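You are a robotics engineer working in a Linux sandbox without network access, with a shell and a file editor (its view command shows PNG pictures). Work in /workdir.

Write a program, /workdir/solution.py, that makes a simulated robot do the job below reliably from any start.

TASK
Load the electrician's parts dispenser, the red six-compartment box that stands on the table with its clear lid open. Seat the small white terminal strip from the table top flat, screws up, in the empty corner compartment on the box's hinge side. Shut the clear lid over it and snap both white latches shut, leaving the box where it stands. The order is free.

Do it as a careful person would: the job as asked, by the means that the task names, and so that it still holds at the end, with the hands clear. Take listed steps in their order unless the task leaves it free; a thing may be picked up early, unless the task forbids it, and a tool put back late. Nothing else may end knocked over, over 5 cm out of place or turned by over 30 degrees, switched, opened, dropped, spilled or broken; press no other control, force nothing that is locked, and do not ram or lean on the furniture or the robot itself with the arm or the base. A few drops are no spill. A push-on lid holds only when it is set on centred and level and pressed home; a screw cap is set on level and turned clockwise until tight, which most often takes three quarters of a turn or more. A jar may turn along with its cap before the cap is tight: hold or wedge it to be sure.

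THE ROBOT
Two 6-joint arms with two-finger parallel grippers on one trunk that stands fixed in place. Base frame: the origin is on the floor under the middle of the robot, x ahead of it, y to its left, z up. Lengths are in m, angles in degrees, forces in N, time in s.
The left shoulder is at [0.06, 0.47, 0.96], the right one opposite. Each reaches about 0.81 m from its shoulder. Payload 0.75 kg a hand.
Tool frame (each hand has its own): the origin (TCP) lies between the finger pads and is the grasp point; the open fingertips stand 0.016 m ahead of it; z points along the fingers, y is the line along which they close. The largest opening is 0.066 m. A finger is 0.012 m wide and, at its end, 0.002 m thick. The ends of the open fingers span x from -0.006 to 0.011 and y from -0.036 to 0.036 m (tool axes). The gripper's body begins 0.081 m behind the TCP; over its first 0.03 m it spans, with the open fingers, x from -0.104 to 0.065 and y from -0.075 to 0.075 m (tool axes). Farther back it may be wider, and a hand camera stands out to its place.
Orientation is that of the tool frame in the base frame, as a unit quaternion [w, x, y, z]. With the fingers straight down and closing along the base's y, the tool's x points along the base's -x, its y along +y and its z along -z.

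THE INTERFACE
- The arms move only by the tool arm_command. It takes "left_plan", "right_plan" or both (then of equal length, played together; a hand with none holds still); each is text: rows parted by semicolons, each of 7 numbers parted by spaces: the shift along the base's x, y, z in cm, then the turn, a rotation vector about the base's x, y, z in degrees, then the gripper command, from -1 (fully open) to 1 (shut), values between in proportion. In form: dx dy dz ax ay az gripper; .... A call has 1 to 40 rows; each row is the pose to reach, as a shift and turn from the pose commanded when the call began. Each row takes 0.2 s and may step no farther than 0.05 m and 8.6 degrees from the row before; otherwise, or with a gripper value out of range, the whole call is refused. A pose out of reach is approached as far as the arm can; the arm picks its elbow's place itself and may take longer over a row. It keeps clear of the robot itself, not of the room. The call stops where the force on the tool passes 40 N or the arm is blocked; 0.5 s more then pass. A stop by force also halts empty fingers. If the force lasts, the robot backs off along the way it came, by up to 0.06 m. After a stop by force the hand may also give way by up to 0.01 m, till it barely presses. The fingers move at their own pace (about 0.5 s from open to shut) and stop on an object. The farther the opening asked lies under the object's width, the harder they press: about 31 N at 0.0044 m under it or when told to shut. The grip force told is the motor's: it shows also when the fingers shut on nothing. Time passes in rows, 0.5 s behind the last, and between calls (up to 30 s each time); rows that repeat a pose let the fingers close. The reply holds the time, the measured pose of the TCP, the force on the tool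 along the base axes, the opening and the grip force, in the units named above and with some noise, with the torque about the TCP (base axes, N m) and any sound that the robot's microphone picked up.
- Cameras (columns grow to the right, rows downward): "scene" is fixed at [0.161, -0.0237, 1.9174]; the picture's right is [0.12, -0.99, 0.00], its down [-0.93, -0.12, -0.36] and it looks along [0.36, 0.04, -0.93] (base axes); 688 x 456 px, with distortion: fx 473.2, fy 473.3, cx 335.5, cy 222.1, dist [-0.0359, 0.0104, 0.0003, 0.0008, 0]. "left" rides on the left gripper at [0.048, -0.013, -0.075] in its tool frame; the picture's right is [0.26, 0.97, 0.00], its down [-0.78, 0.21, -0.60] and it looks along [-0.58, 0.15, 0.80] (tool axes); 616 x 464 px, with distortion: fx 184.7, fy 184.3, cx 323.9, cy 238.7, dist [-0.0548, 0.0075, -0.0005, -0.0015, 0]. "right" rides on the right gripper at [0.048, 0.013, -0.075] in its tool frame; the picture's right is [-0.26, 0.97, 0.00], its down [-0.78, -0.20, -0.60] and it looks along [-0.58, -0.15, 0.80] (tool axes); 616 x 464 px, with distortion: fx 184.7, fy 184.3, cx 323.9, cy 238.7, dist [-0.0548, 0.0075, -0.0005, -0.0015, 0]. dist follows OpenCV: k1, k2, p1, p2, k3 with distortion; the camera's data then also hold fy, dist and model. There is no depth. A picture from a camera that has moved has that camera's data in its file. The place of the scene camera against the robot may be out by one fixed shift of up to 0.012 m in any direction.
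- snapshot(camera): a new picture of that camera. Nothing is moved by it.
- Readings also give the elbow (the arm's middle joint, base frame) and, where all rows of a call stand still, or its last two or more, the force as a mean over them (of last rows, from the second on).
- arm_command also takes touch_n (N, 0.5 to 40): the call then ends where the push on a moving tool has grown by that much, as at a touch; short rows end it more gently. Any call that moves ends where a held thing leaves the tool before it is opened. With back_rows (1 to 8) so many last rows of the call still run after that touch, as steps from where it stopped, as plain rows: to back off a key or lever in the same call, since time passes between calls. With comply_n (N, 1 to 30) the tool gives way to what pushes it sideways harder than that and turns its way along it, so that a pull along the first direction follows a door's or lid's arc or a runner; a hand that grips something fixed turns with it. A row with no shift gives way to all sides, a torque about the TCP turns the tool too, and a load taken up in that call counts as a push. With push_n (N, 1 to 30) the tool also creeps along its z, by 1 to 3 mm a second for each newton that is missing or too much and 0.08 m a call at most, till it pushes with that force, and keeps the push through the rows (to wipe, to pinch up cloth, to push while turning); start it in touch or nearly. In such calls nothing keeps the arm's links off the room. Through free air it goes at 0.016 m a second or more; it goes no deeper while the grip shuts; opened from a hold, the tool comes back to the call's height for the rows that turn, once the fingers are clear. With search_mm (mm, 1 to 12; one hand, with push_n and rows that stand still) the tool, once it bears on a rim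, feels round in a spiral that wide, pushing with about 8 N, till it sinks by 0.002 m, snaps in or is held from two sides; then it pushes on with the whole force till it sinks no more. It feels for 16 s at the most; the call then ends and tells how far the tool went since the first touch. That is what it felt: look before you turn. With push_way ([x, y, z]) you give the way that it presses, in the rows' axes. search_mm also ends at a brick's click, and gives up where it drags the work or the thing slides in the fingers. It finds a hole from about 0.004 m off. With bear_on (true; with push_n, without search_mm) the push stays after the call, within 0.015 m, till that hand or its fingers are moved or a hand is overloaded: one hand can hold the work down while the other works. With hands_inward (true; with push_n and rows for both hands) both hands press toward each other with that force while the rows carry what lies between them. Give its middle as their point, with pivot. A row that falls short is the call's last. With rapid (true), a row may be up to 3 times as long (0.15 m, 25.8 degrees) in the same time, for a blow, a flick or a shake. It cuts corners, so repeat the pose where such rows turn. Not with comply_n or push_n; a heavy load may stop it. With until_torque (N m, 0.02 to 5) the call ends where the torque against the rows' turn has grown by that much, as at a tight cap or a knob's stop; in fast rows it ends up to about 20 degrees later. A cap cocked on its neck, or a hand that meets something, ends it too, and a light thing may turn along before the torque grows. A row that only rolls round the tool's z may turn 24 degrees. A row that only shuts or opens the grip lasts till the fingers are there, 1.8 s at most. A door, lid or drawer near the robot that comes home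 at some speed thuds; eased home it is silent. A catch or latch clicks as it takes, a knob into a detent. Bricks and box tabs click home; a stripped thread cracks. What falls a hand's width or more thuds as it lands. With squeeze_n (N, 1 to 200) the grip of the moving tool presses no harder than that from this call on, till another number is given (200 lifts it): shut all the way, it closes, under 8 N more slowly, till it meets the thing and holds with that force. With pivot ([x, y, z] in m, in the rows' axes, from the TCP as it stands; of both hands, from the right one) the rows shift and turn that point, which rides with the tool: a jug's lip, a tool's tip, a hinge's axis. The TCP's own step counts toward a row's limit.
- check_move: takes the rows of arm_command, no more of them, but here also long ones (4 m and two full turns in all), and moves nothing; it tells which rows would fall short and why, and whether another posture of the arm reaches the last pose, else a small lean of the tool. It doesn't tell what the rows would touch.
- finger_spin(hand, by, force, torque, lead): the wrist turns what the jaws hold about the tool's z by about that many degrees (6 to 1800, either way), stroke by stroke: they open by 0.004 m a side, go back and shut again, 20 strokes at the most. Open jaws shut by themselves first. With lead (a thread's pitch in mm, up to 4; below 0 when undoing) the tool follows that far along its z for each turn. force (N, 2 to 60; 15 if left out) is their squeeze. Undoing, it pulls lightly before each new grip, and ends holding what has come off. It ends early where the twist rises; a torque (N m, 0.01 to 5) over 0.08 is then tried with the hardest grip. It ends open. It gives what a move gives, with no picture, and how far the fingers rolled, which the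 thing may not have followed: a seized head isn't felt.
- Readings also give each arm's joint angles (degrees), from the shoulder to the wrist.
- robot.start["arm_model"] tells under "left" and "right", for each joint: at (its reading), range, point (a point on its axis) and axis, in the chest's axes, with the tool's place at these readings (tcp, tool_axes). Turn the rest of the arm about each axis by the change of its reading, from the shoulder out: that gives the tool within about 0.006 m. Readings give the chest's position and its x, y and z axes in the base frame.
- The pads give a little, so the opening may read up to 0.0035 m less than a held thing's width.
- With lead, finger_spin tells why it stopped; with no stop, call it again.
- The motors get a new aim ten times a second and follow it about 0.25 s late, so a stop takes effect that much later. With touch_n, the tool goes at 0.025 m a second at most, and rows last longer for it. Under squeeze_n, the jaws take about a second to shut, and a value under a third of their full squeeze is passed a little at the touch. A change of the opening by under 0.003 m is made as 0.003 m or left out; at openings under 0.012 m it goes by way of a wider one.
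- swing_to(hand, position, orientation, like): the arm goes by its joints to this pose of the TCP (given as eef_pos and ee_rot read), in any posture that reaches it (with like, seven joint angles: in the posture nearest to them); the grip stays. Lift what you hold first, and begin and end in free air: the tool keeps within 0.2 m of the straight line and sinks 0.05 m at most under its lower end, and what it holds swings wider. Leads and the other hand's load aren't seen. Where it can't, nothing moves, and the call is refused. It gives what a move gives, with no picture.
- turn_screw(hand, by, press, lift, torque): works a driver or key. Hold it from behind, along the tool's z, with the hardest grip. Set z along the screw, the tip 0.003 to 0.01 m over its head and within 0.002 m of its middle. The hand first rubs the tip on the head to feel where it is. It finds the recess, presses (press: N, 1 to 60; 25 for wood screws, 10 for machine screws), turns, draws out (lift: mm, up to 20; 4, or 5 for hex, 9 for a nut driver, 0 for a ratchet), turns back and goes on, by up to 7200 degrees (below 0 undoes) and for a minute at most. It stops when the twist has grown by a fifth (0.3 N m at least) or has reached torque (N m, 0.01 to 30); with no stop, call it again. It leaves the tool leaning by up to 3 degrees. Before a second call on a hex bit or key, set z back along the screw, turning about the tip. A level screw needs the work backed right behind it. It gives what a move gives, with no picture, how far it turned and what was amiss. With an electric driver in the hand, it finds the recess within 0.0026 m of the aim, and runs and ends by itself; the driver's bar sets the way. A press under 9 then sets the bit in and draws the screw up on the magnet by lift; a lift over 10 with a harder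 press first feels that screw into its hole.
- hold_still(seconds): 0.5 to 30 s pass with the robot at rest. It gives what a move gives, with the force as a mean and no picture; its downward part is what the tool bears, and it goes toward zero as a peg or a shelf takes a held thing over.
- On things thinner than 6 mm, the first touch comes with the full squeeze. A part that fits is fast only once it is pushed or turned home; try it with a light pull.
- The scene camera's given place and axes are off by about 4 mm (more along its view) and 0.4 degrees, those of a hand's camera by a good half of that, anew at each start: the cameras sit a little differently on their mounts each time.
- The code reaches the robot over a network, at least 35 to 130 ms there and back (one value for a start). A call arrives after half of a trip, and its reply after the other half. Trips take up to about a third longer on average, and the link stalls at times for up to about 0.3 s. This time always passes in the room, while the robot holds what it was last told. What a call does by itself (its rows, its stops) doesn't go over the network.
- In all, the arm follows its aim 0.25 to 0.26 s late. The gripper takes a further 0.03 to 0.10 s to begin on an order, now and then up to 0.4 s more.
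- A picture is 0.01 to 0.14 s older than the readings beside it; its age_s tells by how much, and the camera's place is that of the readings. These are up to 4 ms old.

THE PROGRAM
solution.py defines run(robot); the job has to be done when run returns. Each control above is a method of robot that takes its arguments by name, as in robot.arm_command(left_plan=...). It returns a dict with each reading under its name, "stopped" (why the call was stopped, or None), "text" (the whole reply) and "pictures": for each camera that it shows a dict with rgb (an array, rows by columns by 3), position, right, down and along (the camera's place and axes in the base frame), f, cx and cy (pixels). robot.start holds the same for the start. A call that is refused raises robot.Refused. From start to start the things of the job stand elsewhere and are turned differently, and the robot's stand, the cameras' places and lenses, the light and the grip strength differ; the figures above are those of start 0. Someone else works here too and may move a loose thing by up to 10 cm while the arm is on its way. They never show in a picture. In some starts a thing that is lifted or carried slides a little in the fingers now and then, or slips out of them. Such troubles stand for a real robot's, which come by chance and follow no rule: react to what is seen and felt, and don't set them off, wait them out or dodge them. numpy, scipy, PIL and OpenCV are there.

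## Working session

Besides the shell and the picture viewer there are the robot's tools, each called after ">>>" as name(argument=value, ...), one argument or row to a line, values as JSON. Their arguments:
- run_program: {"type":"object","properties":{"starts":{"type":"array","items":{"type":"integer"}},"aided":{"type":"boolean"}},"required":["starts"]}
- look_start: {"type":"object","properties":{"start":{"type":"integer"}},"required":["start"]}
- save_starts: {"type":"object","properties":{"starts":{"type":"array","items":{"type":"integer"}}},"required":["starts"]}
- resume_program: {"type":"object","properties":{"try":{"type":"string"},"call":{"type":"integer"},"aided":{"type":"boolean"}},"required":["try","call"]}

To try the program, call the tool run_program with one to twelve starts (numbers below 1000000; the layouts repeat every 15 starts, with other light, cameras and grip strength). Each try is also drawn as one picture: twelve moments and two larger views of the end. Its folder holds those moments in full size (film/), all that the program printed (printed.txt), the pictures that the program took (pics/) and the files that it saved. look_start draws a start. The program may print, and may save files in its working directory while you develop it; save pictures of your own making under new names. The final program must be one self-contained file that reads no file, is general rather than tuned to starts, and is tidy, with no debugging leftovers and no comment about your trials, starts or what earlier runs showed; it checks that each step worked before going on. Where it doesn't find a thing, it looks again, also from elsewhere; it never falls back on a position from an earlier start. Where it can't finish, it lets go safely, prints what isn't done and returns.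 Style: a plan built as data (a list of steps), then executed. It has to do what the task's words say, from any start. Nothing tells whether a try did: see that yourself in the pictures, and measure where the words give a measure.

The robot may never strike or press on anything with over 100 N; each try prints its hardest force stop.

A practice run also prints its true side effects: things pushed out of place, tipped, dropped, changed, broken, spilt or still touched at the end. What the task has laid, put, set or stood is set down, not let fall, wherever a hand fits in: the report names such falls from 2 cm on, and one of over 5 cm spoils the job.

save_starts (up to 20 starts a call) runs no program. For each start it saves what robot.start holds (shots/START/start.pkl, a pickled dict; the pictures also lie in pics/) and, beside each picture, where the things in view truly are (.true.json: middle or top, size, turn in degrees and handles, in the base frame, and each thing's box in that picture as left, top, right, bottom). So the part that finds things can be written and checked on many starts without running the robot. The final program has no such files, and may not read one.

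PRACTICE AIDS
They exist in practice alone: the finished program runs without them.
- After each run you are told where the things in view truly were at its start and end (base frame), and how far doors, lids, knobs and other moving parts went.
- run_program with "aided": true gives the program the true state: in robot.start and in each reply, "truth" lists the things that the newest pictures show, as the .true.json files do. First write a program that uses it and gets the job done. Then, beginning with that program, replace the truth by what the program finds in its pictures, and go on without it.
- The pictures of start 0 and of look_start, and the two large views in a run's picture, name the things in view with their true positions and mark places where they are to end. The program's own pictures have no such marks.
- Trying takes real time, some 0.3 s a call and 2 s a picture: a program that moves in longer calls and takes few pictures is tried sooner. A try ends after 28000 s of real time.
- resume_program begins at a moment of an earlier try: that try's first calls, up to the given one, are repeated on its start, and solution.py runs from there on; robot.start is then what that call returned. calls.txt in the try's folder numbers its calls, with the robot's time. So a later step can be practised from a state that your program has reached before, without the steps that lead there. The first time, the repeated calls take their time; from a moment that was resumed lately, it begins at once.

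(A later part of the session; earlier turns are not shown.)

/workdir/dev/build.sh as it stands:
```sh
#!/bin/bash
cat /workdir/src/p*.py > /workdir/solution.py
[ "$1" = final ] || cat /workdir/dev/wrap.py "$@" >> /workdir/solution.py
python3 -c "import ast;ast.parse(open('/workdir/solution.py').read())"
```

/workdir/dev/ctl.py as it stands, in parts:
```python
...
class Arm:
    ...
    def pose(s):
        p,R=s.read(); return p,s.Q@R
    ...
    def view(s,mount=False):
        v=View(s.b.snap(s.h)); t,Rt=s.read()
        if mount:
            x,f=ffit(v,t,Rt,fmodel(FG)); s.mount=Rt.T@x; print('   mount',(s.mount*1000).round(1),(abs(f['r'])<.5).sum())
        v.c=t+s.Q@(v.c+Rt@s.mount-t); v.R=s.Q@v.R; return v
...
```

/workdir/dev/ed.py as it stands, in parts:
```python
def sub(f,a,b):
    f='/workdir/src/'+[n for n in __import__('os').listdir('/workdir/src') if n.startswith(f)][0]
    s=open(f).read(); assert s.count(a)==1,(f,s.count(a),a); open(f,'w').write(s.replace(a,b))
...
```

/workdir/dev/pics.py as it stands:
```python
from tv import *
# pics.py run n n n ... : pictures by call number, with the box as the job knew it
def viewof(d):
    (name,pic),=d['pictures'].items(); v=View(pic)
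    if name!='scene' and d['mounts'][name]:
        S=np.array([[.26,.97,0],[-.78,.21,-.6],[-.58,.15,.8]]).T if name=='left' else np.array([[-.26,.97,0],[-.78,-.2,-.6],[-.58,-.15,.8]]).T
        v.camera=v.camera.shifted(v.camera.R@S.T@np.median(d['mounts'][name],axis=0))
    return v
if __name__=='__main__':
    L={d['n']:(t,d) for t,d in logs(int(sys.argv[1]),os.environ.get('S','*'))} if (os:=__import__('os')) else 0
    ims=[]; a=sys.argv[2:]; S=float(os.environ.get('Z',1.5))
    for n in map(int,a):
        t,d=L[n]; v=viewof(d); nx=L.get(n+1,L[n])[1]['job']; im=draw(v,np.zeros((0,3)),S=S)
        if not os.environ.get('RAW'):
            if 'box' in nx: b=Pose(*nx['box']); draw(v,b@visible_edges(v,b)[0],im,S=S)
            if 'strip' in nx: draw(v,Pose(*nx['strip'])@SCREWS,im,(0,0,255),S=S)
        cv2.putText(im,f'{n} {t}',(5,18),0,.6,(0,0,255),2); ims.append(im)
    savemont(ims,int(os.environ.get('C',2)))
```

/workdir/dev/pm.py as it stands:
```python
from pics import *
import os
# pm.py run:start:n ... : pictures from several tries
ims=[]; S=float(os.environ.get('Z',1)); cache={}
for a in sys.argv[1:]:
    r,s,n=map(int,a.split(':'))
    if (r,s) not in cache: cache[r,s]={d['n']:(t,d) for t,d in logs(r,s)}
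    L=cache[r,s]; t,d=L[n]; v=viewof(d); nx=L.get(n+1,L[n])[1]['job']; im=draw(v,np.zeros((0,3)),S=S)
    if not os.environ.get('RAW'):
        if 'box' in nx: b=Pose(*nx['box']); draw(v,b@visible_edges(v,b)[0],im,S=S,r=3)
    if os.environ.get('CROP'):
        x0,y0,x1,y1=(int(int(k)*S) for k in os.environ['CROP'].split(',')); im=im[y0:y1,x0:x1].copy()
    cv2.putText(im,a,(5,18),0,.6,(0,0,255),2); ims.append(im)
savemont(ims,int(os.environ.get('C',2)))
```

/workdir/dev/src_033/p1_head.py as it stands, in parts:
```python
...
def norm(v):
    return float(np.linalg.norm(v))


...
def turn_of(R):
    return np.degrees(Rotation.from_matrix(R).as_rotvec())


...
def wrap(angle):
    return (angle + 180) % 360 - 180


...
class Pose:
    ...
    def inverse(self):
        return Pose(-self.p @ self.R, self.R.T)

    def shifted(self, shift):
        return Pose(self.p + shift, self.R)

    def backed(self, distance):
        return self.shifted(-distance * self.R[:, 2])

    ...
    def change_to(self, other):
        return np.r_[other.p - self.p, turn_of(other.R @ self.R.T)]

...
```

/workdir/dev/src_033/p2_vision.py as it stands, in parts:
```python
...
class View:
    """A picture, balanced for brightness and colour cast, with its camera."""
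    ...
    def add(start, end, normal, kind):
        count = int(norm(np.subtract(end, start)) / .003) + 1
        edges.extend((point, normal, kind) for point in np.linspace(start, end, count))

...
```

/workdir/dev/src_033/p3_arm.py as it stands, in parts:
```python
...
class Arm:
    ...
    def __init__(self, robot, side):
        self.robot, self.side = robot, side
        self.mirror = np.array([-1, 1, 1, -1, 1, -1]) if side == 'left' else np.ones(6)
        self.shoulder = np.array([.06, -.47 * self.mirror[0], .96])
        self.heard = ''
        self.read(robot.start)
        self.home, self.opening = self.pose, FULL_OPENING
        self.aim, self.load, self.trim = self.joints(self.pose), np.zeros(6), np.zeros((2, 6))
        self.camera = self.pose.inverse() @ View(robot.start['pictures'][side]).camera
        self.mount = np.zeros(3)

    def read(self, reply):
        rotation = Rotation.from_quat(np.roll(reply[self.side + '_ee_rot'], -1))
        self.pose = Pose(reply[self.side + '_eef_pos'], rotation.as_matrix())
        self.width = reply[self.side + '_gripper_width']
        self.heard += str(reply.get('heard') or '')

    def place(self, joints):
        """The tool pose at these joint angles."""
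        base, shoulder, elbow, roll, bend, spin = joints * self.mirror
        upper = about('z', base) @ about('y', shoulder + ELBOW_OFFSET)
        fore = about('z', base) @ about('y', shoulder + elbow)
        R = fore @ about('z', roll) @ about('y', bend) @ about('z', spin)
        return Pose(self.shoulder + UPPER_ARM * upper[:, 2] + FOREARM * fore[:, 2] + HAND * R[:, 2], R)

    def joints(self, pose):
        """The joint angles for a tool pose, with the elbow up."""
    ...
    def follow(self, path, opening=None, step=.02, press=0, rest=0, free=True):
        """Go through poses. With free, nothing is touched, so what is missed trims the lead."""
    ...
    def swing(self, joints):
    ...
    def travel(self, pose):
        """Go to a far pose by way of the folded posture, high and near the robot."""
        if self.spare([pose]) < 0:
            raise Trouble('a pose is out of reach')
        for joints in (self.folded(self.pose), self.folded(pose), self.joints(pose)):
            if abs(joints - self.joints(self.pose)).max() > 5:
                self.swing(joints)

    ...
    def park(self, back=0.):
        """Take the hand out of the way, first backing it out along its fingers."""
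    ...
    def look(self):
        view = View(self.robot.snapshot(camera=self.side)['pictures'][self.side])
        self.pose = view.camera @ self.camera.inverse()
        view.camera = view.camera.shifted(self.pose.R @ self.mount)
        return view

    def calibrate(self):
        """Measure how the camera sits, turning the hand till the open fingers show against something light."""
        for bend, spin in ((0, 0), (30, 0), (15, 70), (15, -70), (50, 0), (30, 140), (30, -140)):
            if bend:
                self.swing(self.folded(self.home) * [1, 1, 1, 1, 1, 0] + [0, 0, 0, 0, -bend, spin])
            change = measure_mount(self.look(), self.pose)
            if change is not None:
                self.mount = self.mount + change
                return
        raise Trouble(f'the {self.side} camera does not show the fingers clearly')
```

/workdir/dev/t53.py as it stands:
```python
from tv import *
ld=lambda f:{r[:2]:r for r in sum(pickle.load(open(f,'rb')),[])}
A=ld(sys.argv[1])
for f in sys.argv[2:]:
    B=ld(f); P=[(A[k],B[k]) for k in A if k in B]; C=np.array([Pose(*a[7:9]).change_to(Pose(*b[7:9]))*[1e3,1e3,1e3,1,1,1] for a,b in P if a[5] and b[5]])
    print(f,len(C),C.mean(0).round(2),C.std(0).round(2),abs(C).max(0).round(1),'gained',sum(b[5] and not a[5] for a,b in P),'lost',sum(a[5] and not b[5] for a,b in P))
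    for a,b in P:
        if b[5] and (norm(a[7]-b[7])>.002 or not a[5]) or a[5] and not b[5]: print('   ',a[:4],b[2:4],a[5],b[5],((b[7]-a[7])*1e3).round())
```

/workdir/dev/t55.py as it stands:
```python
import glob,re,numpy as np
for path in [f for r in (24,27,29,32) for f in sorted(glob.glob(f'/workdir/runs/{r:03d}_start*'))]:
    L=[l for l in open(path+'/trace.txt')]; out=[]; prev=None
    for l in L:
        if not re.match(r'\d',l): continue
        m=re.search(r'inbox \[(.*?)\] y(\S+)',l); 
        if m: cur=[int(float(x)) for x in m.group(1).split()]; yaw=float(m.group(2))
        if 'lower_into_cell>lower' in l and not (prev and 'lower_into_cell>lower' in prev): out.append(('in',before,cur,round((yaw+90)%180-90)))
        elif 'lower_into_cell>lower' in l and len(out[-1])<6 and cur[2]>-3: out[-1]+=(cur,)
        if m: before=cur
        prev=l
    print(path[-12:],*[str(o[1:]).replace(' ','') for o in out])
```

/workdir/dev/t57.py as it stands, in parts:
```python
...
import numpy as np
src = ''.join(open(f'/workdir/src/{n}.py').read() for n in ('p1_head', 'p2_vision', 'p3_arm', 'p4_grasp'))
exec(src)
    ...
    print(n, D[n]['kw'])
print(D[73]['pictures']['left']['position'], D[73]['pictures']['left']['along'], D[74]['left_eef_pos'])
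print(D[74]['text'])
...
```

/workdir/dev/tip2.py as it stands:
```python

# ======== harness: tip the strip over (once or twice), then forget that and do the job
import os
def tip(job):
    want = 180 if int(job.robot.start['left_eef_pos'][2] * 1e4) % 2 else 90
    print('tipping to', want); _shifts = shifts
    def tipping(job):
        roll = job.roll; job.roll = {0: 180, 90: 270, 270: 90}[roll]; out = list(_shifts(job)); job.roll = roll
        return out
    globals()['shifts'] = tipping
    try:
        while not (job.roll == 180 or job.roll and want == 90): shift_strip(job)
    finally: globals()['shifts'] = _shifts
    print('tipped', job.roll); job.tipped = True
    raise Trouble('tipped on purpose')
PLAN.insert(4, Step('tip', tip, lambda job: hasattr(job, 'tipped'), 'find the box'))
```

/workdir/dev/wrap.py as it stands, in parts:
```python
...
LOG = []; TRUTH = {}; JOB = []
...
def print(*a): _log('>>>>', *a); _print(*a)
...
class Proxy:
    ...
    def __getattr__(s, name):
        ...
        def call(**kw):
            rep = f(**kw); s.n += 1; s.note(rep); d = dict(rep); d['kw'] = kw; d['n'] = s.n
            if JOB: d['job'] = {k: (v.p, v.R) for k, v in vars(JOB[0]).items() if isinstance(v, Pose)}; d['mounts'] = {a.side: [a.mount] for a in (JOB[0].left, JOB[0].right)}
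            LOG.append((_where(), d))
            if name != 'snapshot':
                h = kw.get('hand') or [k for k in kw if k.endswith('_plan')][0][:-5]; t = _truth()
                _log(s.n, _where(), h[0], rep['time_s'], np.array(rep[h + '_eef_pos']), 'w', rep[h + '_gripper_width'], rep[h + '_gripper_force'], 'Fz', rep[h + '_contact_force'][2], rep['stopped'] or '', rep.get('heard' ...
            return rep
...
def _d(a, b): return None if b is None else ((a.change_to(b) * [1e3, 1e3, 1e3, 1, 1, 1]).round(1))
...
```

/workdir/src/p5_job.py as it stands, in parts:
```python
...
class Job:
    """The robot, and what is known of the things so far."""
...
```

```bash
cd /workdir/dev; cat > t58.py <<'EOF'
import sys, pickle, types, glob, os, re
import numpy as np
src = ''.join(open(f'/workdir/src/{n}.py').read() for n in ('p1_head', 'p2_vision', 'p3_arm', 'p4_grasp'))
exec(src)
np.set_printoptions(precision=2, suppress=True, linewidth=200)
def cam(p):
    axes = np.array([p['right'], p['down'], p['along']], float).T
    l, _, r = np.linalg.svd(axes); return Pose(p['position'], l @ r)
def tool(d, side): return Pose(d[side + '_eef_pos'], Rotation.from_quat(np.roll(d[side + '_ee_rot'], -1)).as_matrix())
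seen = set()
for run in sorted(glob.glob('/workdir/runs/*/log.pkl'))[::-1]:
    s = int(re.search(r'start(\d+)', run).group(1))
    if s > 54 or s in seen or len(seen) > 9: continue
    seen.add(s)
    st = pickle.load(open(f'/workdir/shots/{s}/start.pkl', 'rb'))
    log = pickle.load(open(run, 'rb'))
    for side in ('left', 'right'):
        ref = tool(st, side).inverse() @ cam(st['pictures'][side])
        prev, ch = st, []
        for w, d in log:
            if side + '_eef_pos' in d: prev = d
            elif side in (d.get('pictures') or {}):
                ch.append(ref.change_to(tool(prev, side).inverse() @ cam(d['pictures'][side])) * [1e3, 1e3, 1e3, 1, 1, 1])
        ch = np.array(ch)
        if len(ch): print(run[14:26], side, len(ch), 'ref', ref.p * 1e3, 'first', ch[0], 'median', np.median(ch, 0), 'mad', np.median(abs(ch - np.median(ch, 0)), 0))
EOF
python3 t58.py
```

```text
024_start14/ left 35 ref [ 48.31 -12.34 -75.99] first [ 0.   -0.1  -0.    0.01 -0.01 -0.  ] median [-0.29 -0.1  -0.04  0.15  0.1   0.03] mad [0.14 0.21 0.14 0.03 0.05 0.04]
024_start14/ right 7 ref [ 48.18  12.45 -75.59] first [ 0.    0.    0.   -0.01  0.    0.  ] median [-0.19 -0.14 -0.01 -0.06  0.21 -0.1 ] mad [0.14 0.18 0.25 0.06 0.04 0.02]
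024_start13/ left 51 ref [ 47.48 -12.84 -76.1 ] first [ 0.3  -0.2   0.1  -0.06 -0.07  0.05] median [ 1.08  0.12  0.47 -0.03  0.13 -0.05] mad [0.22 0.31 0.22 0.04 0.03 0.03]
024_start13/ right 7 ref [ 47.28  12.86 -75.99] first [ 0.    0.    0.    0.    0.01 -0.01] median [-0.19 -0.29  0.69 -0.07 -0.02 -0.03] mad [0.31 0.19 0.11 0.04 0.02 0.04]
023_start9/l left 43 ref [ 47.31 -12.29 -76.41] first [0. 0. 0. 0. 0. 0.] median [ 1.   -0.93  0.62 -0.07 -0.06 -0.08] mad [0.3  0.16 0.25 0.05 0.06 0.03]
023_start9/l right 7 ref [ 47.93  13.15 -75.85] first [ 0.    0.    0.   -0.01  0.   -0.  ] median [ 0.4  -0.5   0.22  0.03  0.01  0.04] mad [0.09 0.34 0.11 0.04 0.02 0.01]
023_start12/ left 41 ref [ 48.01 -12.24 -76.09] first [-0.1   0.1  -0.   -0.04 -0.06 -0.04] median [-0.2  -0.25 -0.17  0.06  0.05 -0.02] mad [0.26 0.19 0.17 0.04 0.04 0.03]
023_start12/ right 3 ref [ 48.08  12.46 -75.89] first [ 0.    0.   -0.1   0.    0.01 -0.01] median [-0.43  0.13  0.01 -0.06 -0.07 -0.01] mad [0.29 0.1  0.06 0.05 0.08 0.03]
023_start11/ left 49 ref [ 47.21 -12.84 -76.49] first [ 0.3  -0.3   0.1   0.13  0.15  0.09] median [ 1.47  0.06  0.76 -0.01  0.11  0.01] mad [0.22 0.36 0.27 0.03 0.04 0.03]
023_start11/ right 4 ref [ 47.23  12.99 -75.82] first [ 0.  0.  0. -0.  0.  0.] median [ 1.29 -0.84  0.21 -0.1   0.18 -0.  ] mad [0.22 0.06 0.14 0.07 0.09 0.01]
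023_start0/l left 35 ref [ 47.16 -12.59 -76.42] first [ 0.1  -0.1  -0.    0.03  0.04  0.03] median [ 1.4  -0.63  0.68 -0.07  0.11 -0.05] mad [0.36 0.25 0.21 0.04 0.04 0.03]
023_start0/l right 7 ref [ 47.61  13.36 -75.79] first [ 0.  0.  0. -0.  0.  0.] median [ 0.58 -0.29  0.05 -0.11 -0.06  0.08] mad [0.17 0.08 0.13 0.01 0.02 0.02]
022_start8/l left 41 ref [ 48.06 -12.29 -76.21] first [ 0.   -0.1  -0.    0.05  0.08  0.01] median [-0.23 -0.4  -0.2  -0.04  0.02 -0.01] mad [0.23 0.17 0.21 0.04 0.05 0.03]
022_start8/l right 8 ref [ 48.53  12.6  -75.81] first [-0.    0.1  -0.   -0.05  0.   -0.02] median [-0.33 -0.28 -0.08 -0.04 -0.02 -0.03] mad [0.33 0.25 0.1  0.02 0.04 0.03]
022_start4/l left 41 ref [ 47.91 -13.09 -76.32] first [0. 0. 0. 0. 0. 0.] median [ 0.58  0.7   0.48  0.22 -0.05  0.06] mad [0.25 0.3  0.18 0.04 0.06 0.04]
022_start4/l right 8 ref [ 47.43  12.14 -75.64] first [ 0.  0.  0. -0.  0. -0.] median [-0.15  0.2   0.07  0.08 -0.05  0.01] mad [0.15 0.19 0.15 0.04 0.04 0.02]
022_start10/ left 34 ref [ 48.05 -12.69 -75.72] first [ 0.  0.  0. -0. -0.  0.] median [ 0.03  0.23 -0.05 -0.08  0.05 -0.05] mad [0.19 0.19 0.18 0.04 0.03 0.05]
022_start10/ right 8 ref [ 47.73  12.04 -75.64] first [ 0.   -0.1   0.   -0.01  0.    0.04] median [-0.02  0.77  0.1  -0.12  0.03 -0.06] mad [0.15 0.17 0.15 0.06 0.05 0.04]
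021_start7/l left 60 ref [ 47.51 -12.99 -76.42] first [0. 0. 0. 0. 0. 0.] median [ 1.19  0.54  0.66 -0.09  0.13 -0.  ] mad [0.23 0.3  0.27 0.05 0.06 0.03]
021_start7/l right 2 ref [ 47.03  12.34 -75.84] first [ 0.1  0.   0.  -0.   0.   0. ] median [-0.12 -0.06  0.38  0.03 -0.06 -0.05] mad [0.22 0.06 0.38 0.03 0.06 0.05]
```

```bash
cd /workdir/dev; cat > t59.py <<'EOF'
import sys, pickle, types, glob, os, re
import numpy as np
src = ''.join(open(f'/workdir/src/{n}.py').read() for n in ('p1_head', 'p2_vision', 'p3_arm', 'p4_grasp'))
exec(src)
np.set_printoptions(precision=2, suppress=True, linewidth=200)
def cam(p):
    axes = np.array([p['right'], p['down'], p['along']], float).T
    l, _, r = np.linalg.svd(axes); return Pose(p['position'], l @ r)
def tool(d, side): return Pose(d[side + '_eef_pos'], Rotation.from_quat(np.roll(d[side + '_ee_rot'], -1)).as_matrix())
allr = []
for run in sorted(glob.glob('/workdir/runs/03[2-3]*/log.pkl') + glob.glob('/workdir/runs/029*/log.pkl')):
    log = pickle.load(open(run, 'rb'))
    side = 'left'; prev = None; A = []; B = []; W = []; ang = []
    for w, d in log:
        if side + '_eef_pos' in d: prev = d; pw = w
        elif side in (d.get('pictures') or {}) and prev:
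            T, C = tool(prev, side), cam(d['pictures'][side])
            A.append(np.c_[T.R, np.eye(3)]); B.append(C.p - T.p); W.append((d['n'], pw[-30:])); ang.append(T.R.T @ C.R)
    A, B = np.array(A), np.array(B)
    A2, B2 = np.r_[A.reshape(-1, 6), .3 * np.eye(6)[:3]], np.r_[B.ravel(), .3 * np.array([.0482, -.0126, -.0758])]
    x = np.linalg.lstsq(A2, B2, rcond=None)[0]
    r = np.linalg.norm(A @ x - B, axis=1) * 1e3
    m = Rotation.from_matrix(ang).mean().as_matrix(); ra = np.array([norm(turn_of(a @ m.T)) for a in ang])
    allr += list(r)
    print(run[14:26], len(r), 'c', x[:3] * 1e3, 'b', x[3:] * 1e3, 'res med %.2f max %.2f' % (np.median(r), r.max()), W[r.argmax()], 'ang %.2f %.2f' % (np.median(ra), ra.max()))
print(np.percentile(allr, [50, 90, 99, 100]))
EOF
python3 t59.py
```

```text
029_start111 42 c [ 47.95 -12.61 -75.03] b [-0.35 -0.28  0.77] res med 0.33 max 0.89 (161, 'shut_lid>follow') ang 0.08 0.20
029_start117 41 c [ 47.74 -12.61 -74.92] b [ 0.46 -0.23  1.13] res med 0.34 max 0.98 (57, 'carry_strip>follow') ang 0.11 0.25
029_start119 35 c [ 47.8  -12.58 -74.94] b [-0.32 -0.22  1.09] res med 0.33 max 1.05 (64, 'carry_strip>follow') ang 0.08 0.18
029_start124 35 c [ 47.68 -12.67 -75.28] b [-0.42 -0.27  1.07] res med 0.31 max 1.02 (103, 'shut_lid>follow') ang 0.10 0.38
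029_start125 18 c [ 47.71 -12.91 -75.37] b [ 0.22 -0.96  0.75] res med 0.30 max 0.88 (100, 'survey_corner>travel>swing') ang 0.08 0.34
029_start126 42 c [ 47.69 -12.67 -75.07] b [0.06 0.57 1.23] res med 0.26 max 0.78 (63, 'carry_strip>follow') ang 0.09 0.19
029_start127 35 c [ 47.86 -12.59 -75.18] b [0.16 0.59 0.93] res med 0.37 max 1.21 (123, 'shut_lid>follow') ang 0.09 0.25
029_start128 37 c [ 47.84 -12.65 -74.89] b [ 0.24 -0.22  1.14] res med 0.39 max 2.07 (120, 't_strip>lower_into_cell>follow') ang 0.09 0.39
032_start141 63 c [ 47.74 -12.75 -75.27] b [0.46 0.17 0.85] res med 0.36 max 2.03 (265, 'carry_strip>follow') ang 0.10 0.27
032_start142 37 c [ 47.85 -12.72 -75.01] b [ 0.27 -0.23  0.8 ] res med 0.29 max 1.18 (254, 'carry_strip>follow') ang 0.09 0.23
032_start144 42 c [ 47.61 -12.58 -74.75] b [ 0.43 -0.27  1.52] res med 0.28 max 0.59 (164, 'shut_lid>follow') ang 0.11 0.18
033_start125 35 c [ 47.73 -12.62 -74.93] b [ 0.14 -0.42  1.18] res med 0.27 max 0.85 (105, 'shut_lid>follow') ang 0.09 0.26
033_start141 38 c [ 47.84 -12.7  -75.48] b [0.51 0.13 0.72] res med 0.35 max 0.92 (128, 'shut_lid>travel>swing') ang 0.13 0.30
033_start144 39 c [ 47.7  -12.59 -75.12] b [ 0.55 -0.37  1.21] res med 0.26 max 1.33 (81, 'p>lower_into_cell>lower>follow') ang 0.09 0.22
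033_start145 108 c [ 47.7  -12.61 -75.22] b [ 0.59 -0.27  0.93] res med 0.30 max 1.12 (168, 'survey_corner>follow') ang 0.08 0.19
033_start146 41 c [ 47.67 -12.65 -74.88] b [ 0.51 -0.14  1.33] res med 0.36 max 1.42 (76, 'p>lower_into_cell>lower>follow') ang 0.09 0.30
033_start147 41 c [ 47.77 -12.58 -75.01] b [0.19 0.52 0.99] res med 0.26 max 0.61 (23, '_ready>shift_strip>take>follow') ang 0.08 0.21
033_start148 35 c [ 47.74 -12.57 -75.01] b [-0.34  0.24  1.04] res med 0.35 max 0.84 (98, 'shut_lid>follow') ang 0.10 0.29
033_start149 35 c [ 47.89 -12.46 -74.88] b [0.59 0.4  1.1 ] res med 0.36 max 1.43 (64, 'carry_strip>follow') ang 0.10 0.37
[0.32 0.6  1.18 2.07]
```

```bash
cd /workdir; f=runs/033_start145/trace.txt; grep -v "match_body\|track_box" $f | grep -B16 -A3 "Could not lay the strip" | cut -c1-230 | sed 's/| box.*strip/|/'; echo ......; grep -v "match_body\|track_box" $f | grep -B12 -A3 "Could not pick up" | cut -c1-230 | sed 's/| box.*strip/|/'
```

```text
         miss [-0.5 -1.1 -2.1 -0.4  0.   0.1] q [ 48.  38.  62.   2.  82. -92.]
356 shift_strip>set_down>lower>follow r 633.0 [ 0.4021 -0.078   0.9057] w 0.0169 33.3 Fz 4.9    | [ 0.403 -0.08   0.895] inbox [-125. -156.  -47.] y-42.0 t4
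         miss [-1.3 -1.2 -1.7 -0.4  0.3  0.4] q [ 48.  38.  63.   2.  81. -93.]
357 shift_strip>set_down>lower>follow r 633.7 [ 0.4024 -0.0773  0.9048] w 0.0169 33.2 Fz 5.7    | [ 0.403 -0.079  0.894] inbox [-124. -155.  -48.] y-42.0 t4
         miss [-1.  -0.5  1.4 -0.3  0.2  0.3] q [ 48.  38.  63.   2.  81. -93.]
358 shift_strip>set_down>lower>follow r 634.5 [ 0.4032 -0.0769  0.9   ] w 0.0169 32.4 Fz 12.3    | [ 0.404 -0.079  0.889] inbox [-123. -155.  -53.] y-43.0 t3
         miss [-0.2 -0.1  0.6 -0.1  0.1  0.2] q [ 48.  38.  63.   2.  80. -93.]
359 shift_strip>set_down>lower>follow r 635.2 [ 0.4034 -0.0763  0.8994] w 0.0169 33.0 Fz 11.4    | [ 0.404 -0.078  0.889] inbox [-123. -154.  -53.] y-43.0 t2
         miss [ 0.   0.5  4.   0.1 -0.1  0.1] q [ 48.  38.  63.   2.  80. -93.]
360 shift_strip>set_down>lower>follow r 636.0 [ 0.4036 -0.076   0.8981] w 0.0169 32.8 Fz 19.4    | [ 0.404 -0.078  0.888] inbox [-123. -154.  -54.] y-43.0 t0
         miss [ 0.2  0.8  6.7  0.4 -0.5 -0. ] q [ 48.  38.  64.   2.  79. -92.]
361 shift_strip>set_down>lower>follow r 636.8 [ 0.404  -0.0757  0.898 ] w 0.0169 33.2 Fz 22.2    | [ 0.405 -0.078  0.887] inbox [-122. -154.  -55.] y-43.0 t0
         miss [ 0.6  1.1 10.6  0.5 -0.5 -0. ] q [ 48.  38.  64.   2.  79. -92.]
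362 shift_strip>set_down>release>follow r 637.5 [ 0.4041 -0.0756  0.898 ] w 0.0169 33.1 Fz 21.3   
         miss [0.1 0.1 0.  0.  0.  0. ] q [ 48.  38.  64.   2.  79. -92.]
363 shift_strip>set_down>release>grip r 638.3 [ 0.4022 -0.078   0.8969] w 0.0328 0.0 Fz -5.1 stopped in row 1 (right hand): the force on the tool passed its limit at 40 N (the readings are from after the stop); the commanded pose 
>>>> Could not lay the strip ready: the right arm was stopped: stopped in row 1 (right hand): the force on the tool passed its limit at 40 N (the readings are from after the stop); the commanded pose is now the measured one.
364 clear_hands>park>withdraw>follow r 640.9 [ 0.4074 -0.0799  0.9642] w 0.0392 0.0 Fz -8.9   
         miss [ 2.2 -1.2 -2.6  0.1 -0.2  0.5] q [ 47.  36.  54.   2.  91. -93.]
365 clear_hands>park>travel>swing r 642.6 [ 0.2407 -0.273   1.168 ] w 0.0392 0.1 Fz 9.7   
......
         miss [-0.8  1.  -0.5 -0.1  0.3 -0.4] q [  66.   41.   51.  -22.   58. -146.]
      track_strip (([0.3,-1.1,3.8,1.4,-2.1,0.5]),np.int64(12),'inbox',([-115.,-191.,-53.])) 2.7s
241 pick_strip>take>follow l 419.4 [ 0.3996 -0.1067  0.9391] w 0.04 0.0 Fz -2.2   
         miss [ 1.4  3.  -1.5 -0.1  0.1  0.9] q [  66.   50.   41.  -25.   60. -145.]
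      track_strip (([-2.9,-1.6,-0.1,-0.1,2.3,-0.2]),np.int64(12),'inbox',([-118.1,-192.7,-53.2])) 0.6s
243 pick_strip>take>follow l 421.5 [ 0.4085 -0.1177  0.919 ] w 0.04 0.1 Fz -3.7   
         miss [-1.1  0.9 -1.9  0.5  0.2  0.3] q [  65.   58.   29.  -21.   65. -149.]
      track_strip (([-1.,-0.1,-1.7,0.4,-0.6,0.3]),np.int64(12),'inbox',([-119.,-192.8,-54.9])) 0.6s
245 pick_strip>take>follow l 423.5 [ 0.4197 -0.1262  0.9133] w 0.04 0.2 Fz 3.4   
         miss [-1.2 -0.1 14.5 -1.2 -0.1 -0.1] q [  64.   65.   17.  -20.   67. -151.]
      track_strip (([-0.8,1.,-3.1,0.,0.2,0.1]),np.int64(12),'inbox',([-119.8,-191.9,-58.1])) 0.5s
247 pick_strip>take>grip l 425.8 [ 0.4204 -0.1257  0.9101] w 0.0 25.5 Fz 1.3   
>>>> Could not pick up the strip: the strip is not in the fingers.
248 clear_hands>release>follow l 426.5 [ 0.4204 -0.1257  0.9101] w 0.0 26.2 Fz 3.5   
         miss [0. 0. 0. 0. 0. 0.] q [  64.   66.   16.  -20.   68. -151.]
249 clear_hands>release>grip l 428.1 [ 0.4206 -0.1255  0.91  ] w 0.018 0.0 Fz 2.0    | [ 0.414 -0.117  0.887] inbox [-115. -191.  -54.] y143.0 t0
```

```bash
cd /workdir; for d in runs/03[2-3]_* runs/02[79]_*; do echo "${d#runs/} $(grep -c 'shift_strip>take>grip' $d/trace.txt) shifts; $(grep -A1 'pick_strip>take>follow' $d/trace.txt | grep miss | sed -n '3p' | sed 's/ *miss//')"; done; echo; cat runs/02[79]*/trace.txt runs/03*/trace.txt | grep -v "match_body\|track_" | grep -B2 "take>grip" | grep miss | sed 's/.*miss \[//; s/\].*//' | awk '{d=sqrt($1*$1+$2*$2+$3*$3); print d, $1, $2, $3}' | sort -n | awk '{a[NR]=$0} END{print NR, "median", a[int(NR/2)]; for(i=NR-9;i<=NR;i++) print a[i]}'
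```

```text
032_start141 4 shifts;  [-1.4  1.6 -3.8  0.8  0.5 -0.4] q [  59.   50.   45.  -17.   62. -137.]
032_start142 8 shifts;  [-1.1 -1.8 -0.8 -0.1  0.2  0.2] q [ 46.  56.  34.  12.  74. 144.]
032_start144 3 shifts;  [-0.4  0.2 -0.4 -0.1 -0.1  0.2] q [  63.   59.   29.  -21.   65. -140.]
033_start125 1 shifts;  [ 0.6 -0.   0.2  0.1 -0.1 -0.2] q [  58.   54.   39.  -15.   68. -140.]
033_start141 1 shifts;  [ 0.9 -1.   1.3 -0.2 -0.   0.2] q [  60.   50.   45.  -18.   62. -136.]
033_start144 1 shifts;  [-0.4 -1.2 -0.2 -0.2 -0.1  0.2] q [  62.   58.   33.  -23.   62. -138.]
033_start145 2 shifts;  [-1.5  0.4 -1.2  0.2 -0.1 -0.2] q [  64.   56.   37.  -19.   57. -156.]
033_start146 1 shifts;  [ 0.1  0.6 -2.2  0.   0.3  0.3] q [  60.   51.   42.  -13.   67. -147.]
033_start147 1 shifts;  [-0.6 -1.4 -1.9  0.1 -0.  -0.4] q [ 47.  50.  45.  11.  64. 156.]
033_start148 1 shifts;  [ 0.6 -1.3 -0.2 -0.2 -0.1 -0. ] q [  59.   48.   48.  -17.   67. -138.]
033_start149 1 shifts;  [ 0.3  0.9 -1.4  0.2  0.3 -0.1] q [ 45.  30.  81.  15.  52. 137.]
027_start111 1 shifts;  [ 0.8  0.2 -0.6  0.2  0.2  0.1] q [  60.   51.   44.  -19.   62. -136.]
027_start113 1 shifts;  [ 0.   0.3  2.6  0.  -0.4  0.2] q [  56.   55.   34.   -9.   79. -150.]
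027_start114 1 shifts;  [ 1.6 -0.6  0.9 -0.6 -0.1  0.1] q [  61.   55.   38.  -13.   59. -154.]
027_start115 1 shifts;  [ 0.3  0.2  0.  -0.2  0.2  0.2] q [  64.   56.   36.  -18.   57. -157.]
027_start116 1 shifts;  [ 1.1  1.3 -1.4  0.1 -0.2  0.1] q [  59.   48.   48.  -12.   67. -148.]
027_start117 1 shifts;  [ 1.1  0.3 -0.7  0.2 -0.2  0.2] q [ 47.  51.  42.  10.  65. 158.]
027_start118 1 shifts;  [-0.9  0.8 -3.4  0.3  0.5 -0.3] q [  57.   47.   51.  -15.   65. -140.]
027_start119 1 shifts; 
027_start120 1 shifts;  [-0.5 -0.4 -0.5  0.1 -0.2 -0.3] q [ 49.  53.  40.  13.  60. 157.]
027_start121 1 shifts;  [ 0.5  0.6  0.2 -0.2 -0.1  0.1] q [ 48.  50.  45.  10.  66. 142.]
027_start122 2 shifts;  [-0.   1.5  0.1  0.3 -0.2 -0.2] q [  63.   51.   43.  -24.   63. -136.]
027_start123 1 shifts;  [ 0.1 -0.8  0.2 -0.1 -0.1 -0.3] q [  64.   52.   44.  -18.   55. -157.]
029_start111 1 shifts;  [-1.3  1.9 -3.5  0.4  0.5  0.4] q [  60.   50.   46.  -18.   62. -135.]
029_start117 1 shifts;  [-2.   0.1 -3.   0.5  0.5  0.1] q [ 45.  43.  58.  11.  58. 155.]
029_start119 1 shifts;  [ 0.   0.2 -1.1 -0.   0.1  0.2] q [ 45.  28.  82.  15.  51. 137.]
029_start124 1 shifts;  [-1.1 -1.1 -0.3 -0.  -0.1  0.2] q [  60.   53.   40.  -15.   66. -146.]
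029_start125 1 shifts;  [-0.2 -0.2 -0.1 -0.   0.1  0.2] q [  57.   53.   40.  -15.   66. -140.]
029_start126 1 shifts;  [-1.5 -1.1 -0.9  0.   0.  -0.4] q [  60.   50.   46.  -19.   62. -135.]
029_start127 2 shifts;  [ 0.1  0.1  1.  -0.2 -0.1  0.2] q [ 47.  46.  52.   8.  63. 158.]
029_start128 2 shifts;  [-2.7  1.8 -1.8  0.5  0.2 -0.1] q [  56.   50.   44.   -9.   74. -150.]

103 median 1.52643 0.2 0.2 1.5
3.81314 -0.6 -0.7 -3.7
3.82753 -0.9 2.2 -3.
3.83014 -2.5 -0.1 -2.9
4.09145 -2.3 -1.9 -2.8
4.18927 -1.3 1.9 -3.5
4.35431 -1.4 1.6 -3.8
4.37379 1.9 -1.6 3.6
11.2178 -0.2 4.2 10.4
11.5732 -1.1 2.7 11.2
14.5499 -1.2 -0.1 14.5
```

```bash
cd /workdir; for f in runs/02[79]*/trace.txt runs/03*/trace.txt; do if grep -q "miss \[-0.2  4.2 10.4\|miss \[-1.1  2.7 11.2" $f; then echo $f; grep -v "match_body\|track_box" $f | grep -B7 -A6 "miss \[-0.2  4.2 10.4\|miss \[-1.1  2.7 11.2" | cut -c1-230 | sed 's/| box.*strip/|/'; fi; done; grep -n "mount" dev/pm.py dev/t52.py dev/t53.py dev/t55.py dev/tip2.py | cut -c1-220
```

```text
runs/029_start127/trace.txt
50 lay_strip_ready>shift_strip>take>follow r 90.7 [0.4473 0.0014 0.9503] w 0.0661 0.0 Fz -4.4   
         miss [ 0.1  3.6  0.5  0.4 -0.1  0.5] q [  54.   43.   47.  -10.   73. -149.]
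      track_strip (([-2.,0.4,-0.7,0.4,-3.9,-0.]),np.int64(12),'inbox',([-115.,-172.2,-50.8])) 0.4s
52 lay_strip_ready>shift_strip>take>follow r 92.8 [0.4514 0.0039 0.9263] w 0.0661 0.1 Fz 1.0   
         miss [0.3 2.6 1.8 0.2 0.1 0.2] q [  55.   43.   53.  -14.   65. -146.]
      track_strip (([-1.9,1.1,-0.2,-0.7,1.4,0.2]),np.int64(12),'inbox',([-115.6,-172.4,-50.8])) 0.4s
54 lay_strip_ready>shift_strip>take>follow r 94.9 [0.4576 0.0086 0.9128] w 0.0661 0.1 Fz 3.2    | [0.468 0.002 0.887] inbox [-113. -171.  -54.] y113.0 t0
         miss [-1.1  2.7 11.2  0.6 -0.8  0.3] q [  54.   46.   50.  -13.   65. -147.]
      track_strip (([0.9,-0.3,-3.1,0.1,-0.6,0.2]),np.int64(12),'inbox',([-114.5,-172.7,-53.8])) 0.4s
56 lay_strip_ready>shift_strip>take>grip r 97.3 [0.4586 0.0068 0.9038] w 0.0589 33.0 Fz 3.2    | [0.468 0.003 0.888] inbox [-113. -170.  -53.] y113.0 t0
57 lay_strip_ready>shift_strip>follow r 98.5 [0.4471 0.0071 0.9181] w 0.0589 32.4 Fz -0.2    | [0.456 0.004 0.902] inbox [-127. -169.  -40.] y112.0 t2
         miss [-1.5  0.3  0.4 -0.2  0.4 -0.4] q [  54.   45.   50.  -11.   67. -146.]
58 shift_strip>set_down>lower>follow r 99.3 [0.449  0.0063 0.9146] w 0.0589 33.1 Fz 0.3    | [0.458 0.003 0.898] inbox [-124. -170.  -44.] y113.0 t2
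         miss [ 0.4 -0.5  0.9 -0.1 -0.  -0.2] q [  54.   45.   51.  -11.   66. -147.]
runs/031_start139/trace.txt
69 shift_strip>take>take>follow r 113.6 [ 0.3875 -0.0114  0.9441] w 0.0658 0.2 Fz 6.5   
         miss [-1.1  0.4 -1.1  0.1 -0.1 -0.2] q [ 66.  38.  63. -37.  74. -91.]
      track_strip (([-1.4,-2.7,-2.3,0.7,-0.3,0.2]),np.int64(12),'inbox',([-99.8,-166.2,-50.])) 0.4s
71 shift_strip>take>take>follow r 115.9 [ 0.4024 -0.0172  0.924 ] w 0.0658 0.1 Fz 6.2   
         miss [ 0.9  0.4  1.3 -0.1  0.1 -0.2] q [ 64.  38.  65. -37.  70. -90.]
      track_strip (([-1.2,-1.4,-0.7,0.,0.5,0.]),np.int64(12),'inbox',([-99.7,-166.4,-50.2])) 0.4s
73 shift_strip>take>take>follow r 118.1 [ 0.4148 -0.0174  0.9123] w 0.066 0.0 Fz 16.4    | [ 0.438 -0.041  0.887] inbox [ -93. -164.  -52.] y74.0 t1
         miss [-0.2  4.2 10.4  0.3 -1.2  0.6] q [ 63.  40.  66. -39.  67. -90.]
      track_strip (([4.7,0.4,-0.1,-0.3,-1.1,0.8]),np.int64(12),'inbox',([-93.7,-165.5,-49.9])) 0.6s
75 shift_strip>take>take>grip r 121.2 [ 0.4173 -0.0192  0.9072] w 0.0 25.6 Fz 13.3    | [ 0.45  -0.04   0.887] inbox [ -81. -163.  -50.] y74.0 t0
>>>> Could not tip: the strip is not in the fingers.
76 clear_hands>release>follow r 122.0 [ 0.4173 -0.0192  0.9072] w 0.0 25.9 Fz 12.8   
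         miss [0. 0. 0. 0. 0. 0.] q [ 63.  40.  66. -39.  66. -90.]
77 clear_hands>release>grip r 123.5 [ 0.4162 -0.0203  0.9021] w 0.018 0.1 Fz 3.7    | [ 0.451 -0.045  0.887] inbox [ -80. -168.  -50.] y75.0 t0
```

```bash
cd /workdir/dev; grep -ln "mounts" *.py; grep -n "mounts" base.py pics.py 2>/dev/null | cut -c1-250; cat pm.py; cat ed.py; grep -n "withdraw" ../src/*.py tip2.py | cut -c1-150
```

```text
pics.py
t31.py
t40.py
t45.py
t50.py
wrap.py
pics.py:5:    if name!='scene' and d['mounts'][name]:
pics.py:7:        v.camera=v.camera.shifted(v.camera.R@S.T@np.median(d['mounts'][name],axis=0))
from pics import *
import os
# pm.py run:start:n ... : pictures from several tries
ims=[]; S=float(os.environ.get('Z',1)); cache={}
for a in sys.argv[1:]:
    r,s,n=map(int,a.split(':'))
    if (r,s) not in cache: cache[r,s]={d['n']:(t,d) for t,d in logs(r,s)}
    L=cache[r,s]; t,d=L[n]; v=viewof(d); nx=L.get(n+1,L[n])[1]['job']; im=draw(v,np.zeros((0,3)),S=S)
    if not os.environ.get('RAW'):
        if 'box' in nx: b=Pose(*nx['box']); draw(v,b@visible_edges(v,b)[0],im,S=S,r=3)
    if os.environ.get('CROP'):
        x0,y0,x1,y1=(int(int(k)*S) for k in os.environ['CROP'].split(',')); im=im[y0:y1,x0:x1].copy()
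    cv2.putText(im,a,(5,18),0,.6,(0,0,255),2); ims.append(im)
savemont(ims,int(os.environ.get('C',2)))
def sub(f,a,b):
    f='/workdir/src/'+[n for n in __import__('os').listdir('/workdir/src') if n.startswith(f)][0]
    s=open(f).read(); assert s.count(a)==1,(f,s.count(a),a); open(f,'w').write(s.replace(a,b))
def between(f,a,b,new):
    f='/workdir/src/'+[n for n in __import__('os').listdir('/workdir/src') if n.startswith(f)][0]
    s=open(f).read(); i=s.index(a); j=s.index(b,i); open(f,'w').write(s[:i]+new+s[j:])
../src/p3_arm.py:140:    def withdraw(self, pose):
../src/p3_arm.py:145:        raise Trouble(f'the {self.side} arm cannot withdraw')
../src/p3_arm.py:152:                    self.withdraw(pose)
../src/p5_job.py:165:    arm.withdraw(arm.pose.backed(HOVER))
../src/p5_job.py:268:            arm.withdraw(job.way_back[4])
../src/p5_job.py:281:        arm.withdraw(arm.pose.backed(.02) if free else arm.pose.shifted(.005 * UP))
../src/p5_job.py:284:            arm.withdraw(start)
../src/p5_job.py:286:            arm.withdraw(start.shifted(.008 * UP))
../src/p5_job.py:289:    arm.withdraw(start.backed(.07))
../src/p5_job.py:311:        arm.withdraw(way[-1])
../src/p5_job.py:403:    arm.withdraw(arm.pose.backed(.045))
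```

```bash
cd /workdir/dev; cat > /tmp/e.py <<'EOF'
from ed import *
sub('p3', """        self.camera = self.pose.inverse() @ View(robot.start['pictures'][side]).camera
        self.mount = np.zeros(3)
""", """        self.camera = self.pose.inverse() @ View(robot.start['pictures'][side]).camera
""")
sub('p3', """        self.pose = view.camera @ self.camera.inverse()
        view.camera = view.camera.shifted(self.pose.R @ self.mount)
""", """        view.camera = self.pose @ self.camera
""")
sub('p3', "self.mount = self.mount + change", "self.camera = self.camera.shifted(change)")
EOF
PYTHONPATH=. python3 /tmp/e.py
python3 - <<'EOF'
s = open('/workdir/dev/wrap.py').read()
s = s.replace("d['mounts'] = {a.side: [a.mount] for a in (JOB[0].left, JOB[0].right)}", "d['cams'] = {a.side: ((a.pose @ a.camera).p, (a.pose @ a.camera).R) for a in (JOB[0].left, JOB[0].right)}")
open('/workdir/dev/wrap.py', 'w').write(s)
s = open('/workdir/dev/pics.py').read()
s = s.replace("    if name!='scene' and d['mounts'][name]:", "    if name!='scene' and 'cams' in d: v.camera=Pose(*d['cams'][name])\n    elif name!='scene' and d['mounts'][name]:")
open('/workdir/dev/pics.py', 'w').write(s)
EOF
cat pics.py | head -12
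cat > exp1.py <<'EOF'

def _run(robot):
    job = Job(robot); arm = job.left
    q = np.array([44., 40, 26, -7, 75, -170])
    arm.travel(arm.place(q + [0, -6, 12, 0, -6, 0]))
    def show(tag): print(tag, LOG[-1][1]['time_s'], arm.joints(arm.pose).round(2), LOG[-1][1]['left_contact_force'])
    show('there')
    for k in range(2):
        arm.swing(arm.joints(arm.pose)); show('null swing')
    far = arm.place(q)
    for step in (.02, .008, .008, .004, .003, .002):
        try: arm.follow([far], step=.004, free=False)
        except Stopped: print('stopped going out')
        show('out')
        try:
            arm.follow([far.backed(.03)], step=step, free=False); show(f'back {step}')
            print('miss', _d(far.backed(.03), arm.pose))
        except Stopped:
            show(f'stopped {step}')
            arm.swing(arm.joints(arm.pose)); show('null swing')
            try:
                arm.follow([far.backed(.03)], step=.002, free=False); print('miss', _d(far.backed(.03), arm.pose))
            except Stopped: show('stopped again'); arm.swing(arm.joints(arm.pose)); show('null swing')
    arm.park()
EOF
./build.sh exp1.py
```

```text
from tv import *
# pics.py run n n n ... : pictures by call number, with the box as the job knew it
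def viewof(d):
    (name,pic),=d['pictures'].items(); v=View(pic)
    if name!='scene' and 'cams' in d: v.camera=Pose(*d['cams'][name])
    elif name!='scene' and d['mounts'][name]:
        S=np.array([[.26,.97,0],[-.78,.21,-.6],[-.58,.15,.8]]).T if name=='left' else np.array([[-.26,.97,0],[-.78,-.2,-.6],[-.58,-.15,.8]]).T
        v.camera=v.camera.shifted(v.camera.R@S.T@np.median(d['mounts'][name],axis=0))
    return v
if __name__=='__main__':
    L={d['n']:(t,d) for t,d in logs(int(sys.argv[1]),os.environ.get('S','*'))} if (os:=__import__('os')) else 0
    ims=[]; a=sys.argv[2:]; S=float(os.environ.get('Z',1.5))
```

>>> run_program(
  starts=[145],
  aided=true,
)

```text
start 145: the program ran to its end; ended at 42 s after 20 calls; force stops 0; side effects: none; picture: runs/034_start145/film.png
truly, at the start (base frame, m): terminal strip middle [0.602, -0.081, 0.887], turned -162.0 degrees; empty corner of the wiring compartment box top [0.566, 0.009, 0.888], turned -90.0 degrees; wiring compartment box lid middle [0.62, 0.074, 0.995], turned to 91.9 degrees (shut 0.0, open 92.0); wiring compartment box left latch middle [0.448, 0.135, 0.928], turned to 45.5 degrees (shut 0.0, open 80.0); wiring compartment box right latch middle [0.449, 0.011, 0.928], turned to 45.3 degrees (shut 0.0, open 80.0); voltage pen switch middle [0.448, 0.272, 0.903], slid to 0.0 (shut 0.0, open 0.01); voltage pen middle [0.46, 0.231, 0.889], turned -74.0 degrees; cartridge fuse middle [0.498, 0.076, 0.899], turned -87.0 degrees; wire connector middle [0.503, 0.005, 0.9], turned -97.0 degrees; wiring compartment box middle [0.533, 0.074, 0.908], turned -90.0 degrees; cartridge fuse middle [0.567, 0.136, 0.892], turned -88.0 degrees
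truly, at the end (base frame, m): terminal strip middle [0.602, -0.081, 0.887], turned -162.0 degrees; empty corner of the wiring compartment box top [0.566, 0.009, 0.888], turned -90.0 degrees; wiring compartment box lid middle [0.62, 0.074, 0.995], turned to 91.9 degrees (shut 0.0, open 92.0); wiring compartment box left latch middle [0.448, 0.135, 0.928], turned to 45.5 degrees (shut 0.0, open 80.0); wiring compartment box right latch middle [0.449, 0.011, 0.928], turned to 45.3 degrees (shut 0.0, open 80.0); voltage pen switch middle [0.448, 0.272, 0.903], slid to 0.0 (shut 0.0, open 0.01); voltage pen middle [0.46, 0.231, 0.889], turned -74.0 degrees; cartridge fuse middle [0.498, 0.076, 0.899], turned -87.0 degrees; wire connector middle [0.503, 0.005, 0.9], turned -97.0 degrees; wiring compartment box middle [0.533, 0.074, 0.908], turned -90.0 degrees; cartridge fuse middle [0.567, 0.136, 0.892], turned -88.0 degrees
truly, parts that move: wiring compartment box lid turns from 0 (shut) to 92 (open) degrees: 91.9 at the start, 91.9 to 91.9 on the way, 91.9 at the end; wiring compartment box left latch turns from 0 (shut) to 80 (open) degrees: 45.5 at the start, 45.5 to 45.5 on the way, 45.5 at the end; wiring compartment box right latch turns from 0 (shut) to 80 (open) degrees: 45.3 at the start, 45.3 to 45.3 on the way, 45.3 at the end; voltage pen switch slides from 0 (shut) to 10 (open) mm: 0 at the start, 0 to 0 on the way, 0 at the end; pipe bender lever turns from 0 (shut) to 100 (open) degrees: 0 at the start, 0 to 0 on the way, 0 at the end; cross-line laser switch slides from 0 (shut) to 24 (open) mm: 0 at the start, 0 to 0 on the way, 0 at the end; socket parts drawer slides from 0 (shut) to 372 (open) mm: 0 at the start, 0 to 0 on the way, 0 at the end
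there 7.0 [  43.81   32.63   38.76   -6.57   69.38 -170.2 ] [-20.3, 19.8, -13.3]
null swing 7.8 [  43.92   32.9    38.23   -6.88   69.78 -169.98] [10.9, -10.1, 7.1]
null swing 8.5 [  43.82   32.93   38.63   -6.69   69.26 -170.17] [18.4, -17.2, 13.0]
out 10.0 [  44.01   39.78   26.22   -7.12   75.15 -170.19] [-21.8, 20.6, -15.0]
back 0.02 11.2 [  44.31   34.68   30.84   -7.2    75.74 -169.82] [23.6, -21.6, 13.6]
miss [-0.5  1.8  0.   0.2  0.1 -0. ]
out 13.5 [  44.01   40.49   24.88   -7.07   75.42 -169.78] [-21.3, 19.4, -14.2]
back 0.008 15.1 [  44.39   35.17   30.37   -7.28   76.13 -169.47] [9.0, -7.2, -0.2]
miss [-0.3  0.9 -2.9  0.3  0.5  0.3]
out 17.4 [  43.97   40.28   25.45   -6.88   75.04 -170.26] [-22.1, 20.7, -13.8]
back 0.008 19.1 [  44.34   34.43   31.69   -7.31   75.83 -169.31] [-0.9, 2.2, -7.9]
miss [-1.5  2.9 -3.4  0.5  0.7  0.4]
out 21.5 [  44.08   39.96   25.37   -7.08   74.97 -170.1 ] [2.3, -3.8, 6.0]
back 0.004 23.6 [  44.43   34.62   31.51   -7.52   74.81 -169.42] [24.1, -23.1, 13.9]
miss [ 0.7  0.2 -1.9  0.  -0.2  0.2]
out 26.0 [  43.92   40.19   25.53   -6.91   75.47 -170.3 ] [-21.5, 21.3, -14.3]
back 0.003 28.8 [  44.32   35.02   30.3    -7.05   75.71 -169.83] [23.5, -22.8, 12.7]
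miss [ 0.1  0.3  0.1 -0.1  0.1 -0.1]
out 31.3 [  43.81   39.89   25.45   -7.21   74.99 -169.77] [1.7, -2.6, 7.0]
back 0.002 34.9 [  44.44   35.04   30.58   -7.26   75.88 -169.43] [24.0, -22.1, 13.6]
miss [-0.6  0.3 -2.4  0.2  0.4  0.2]
```

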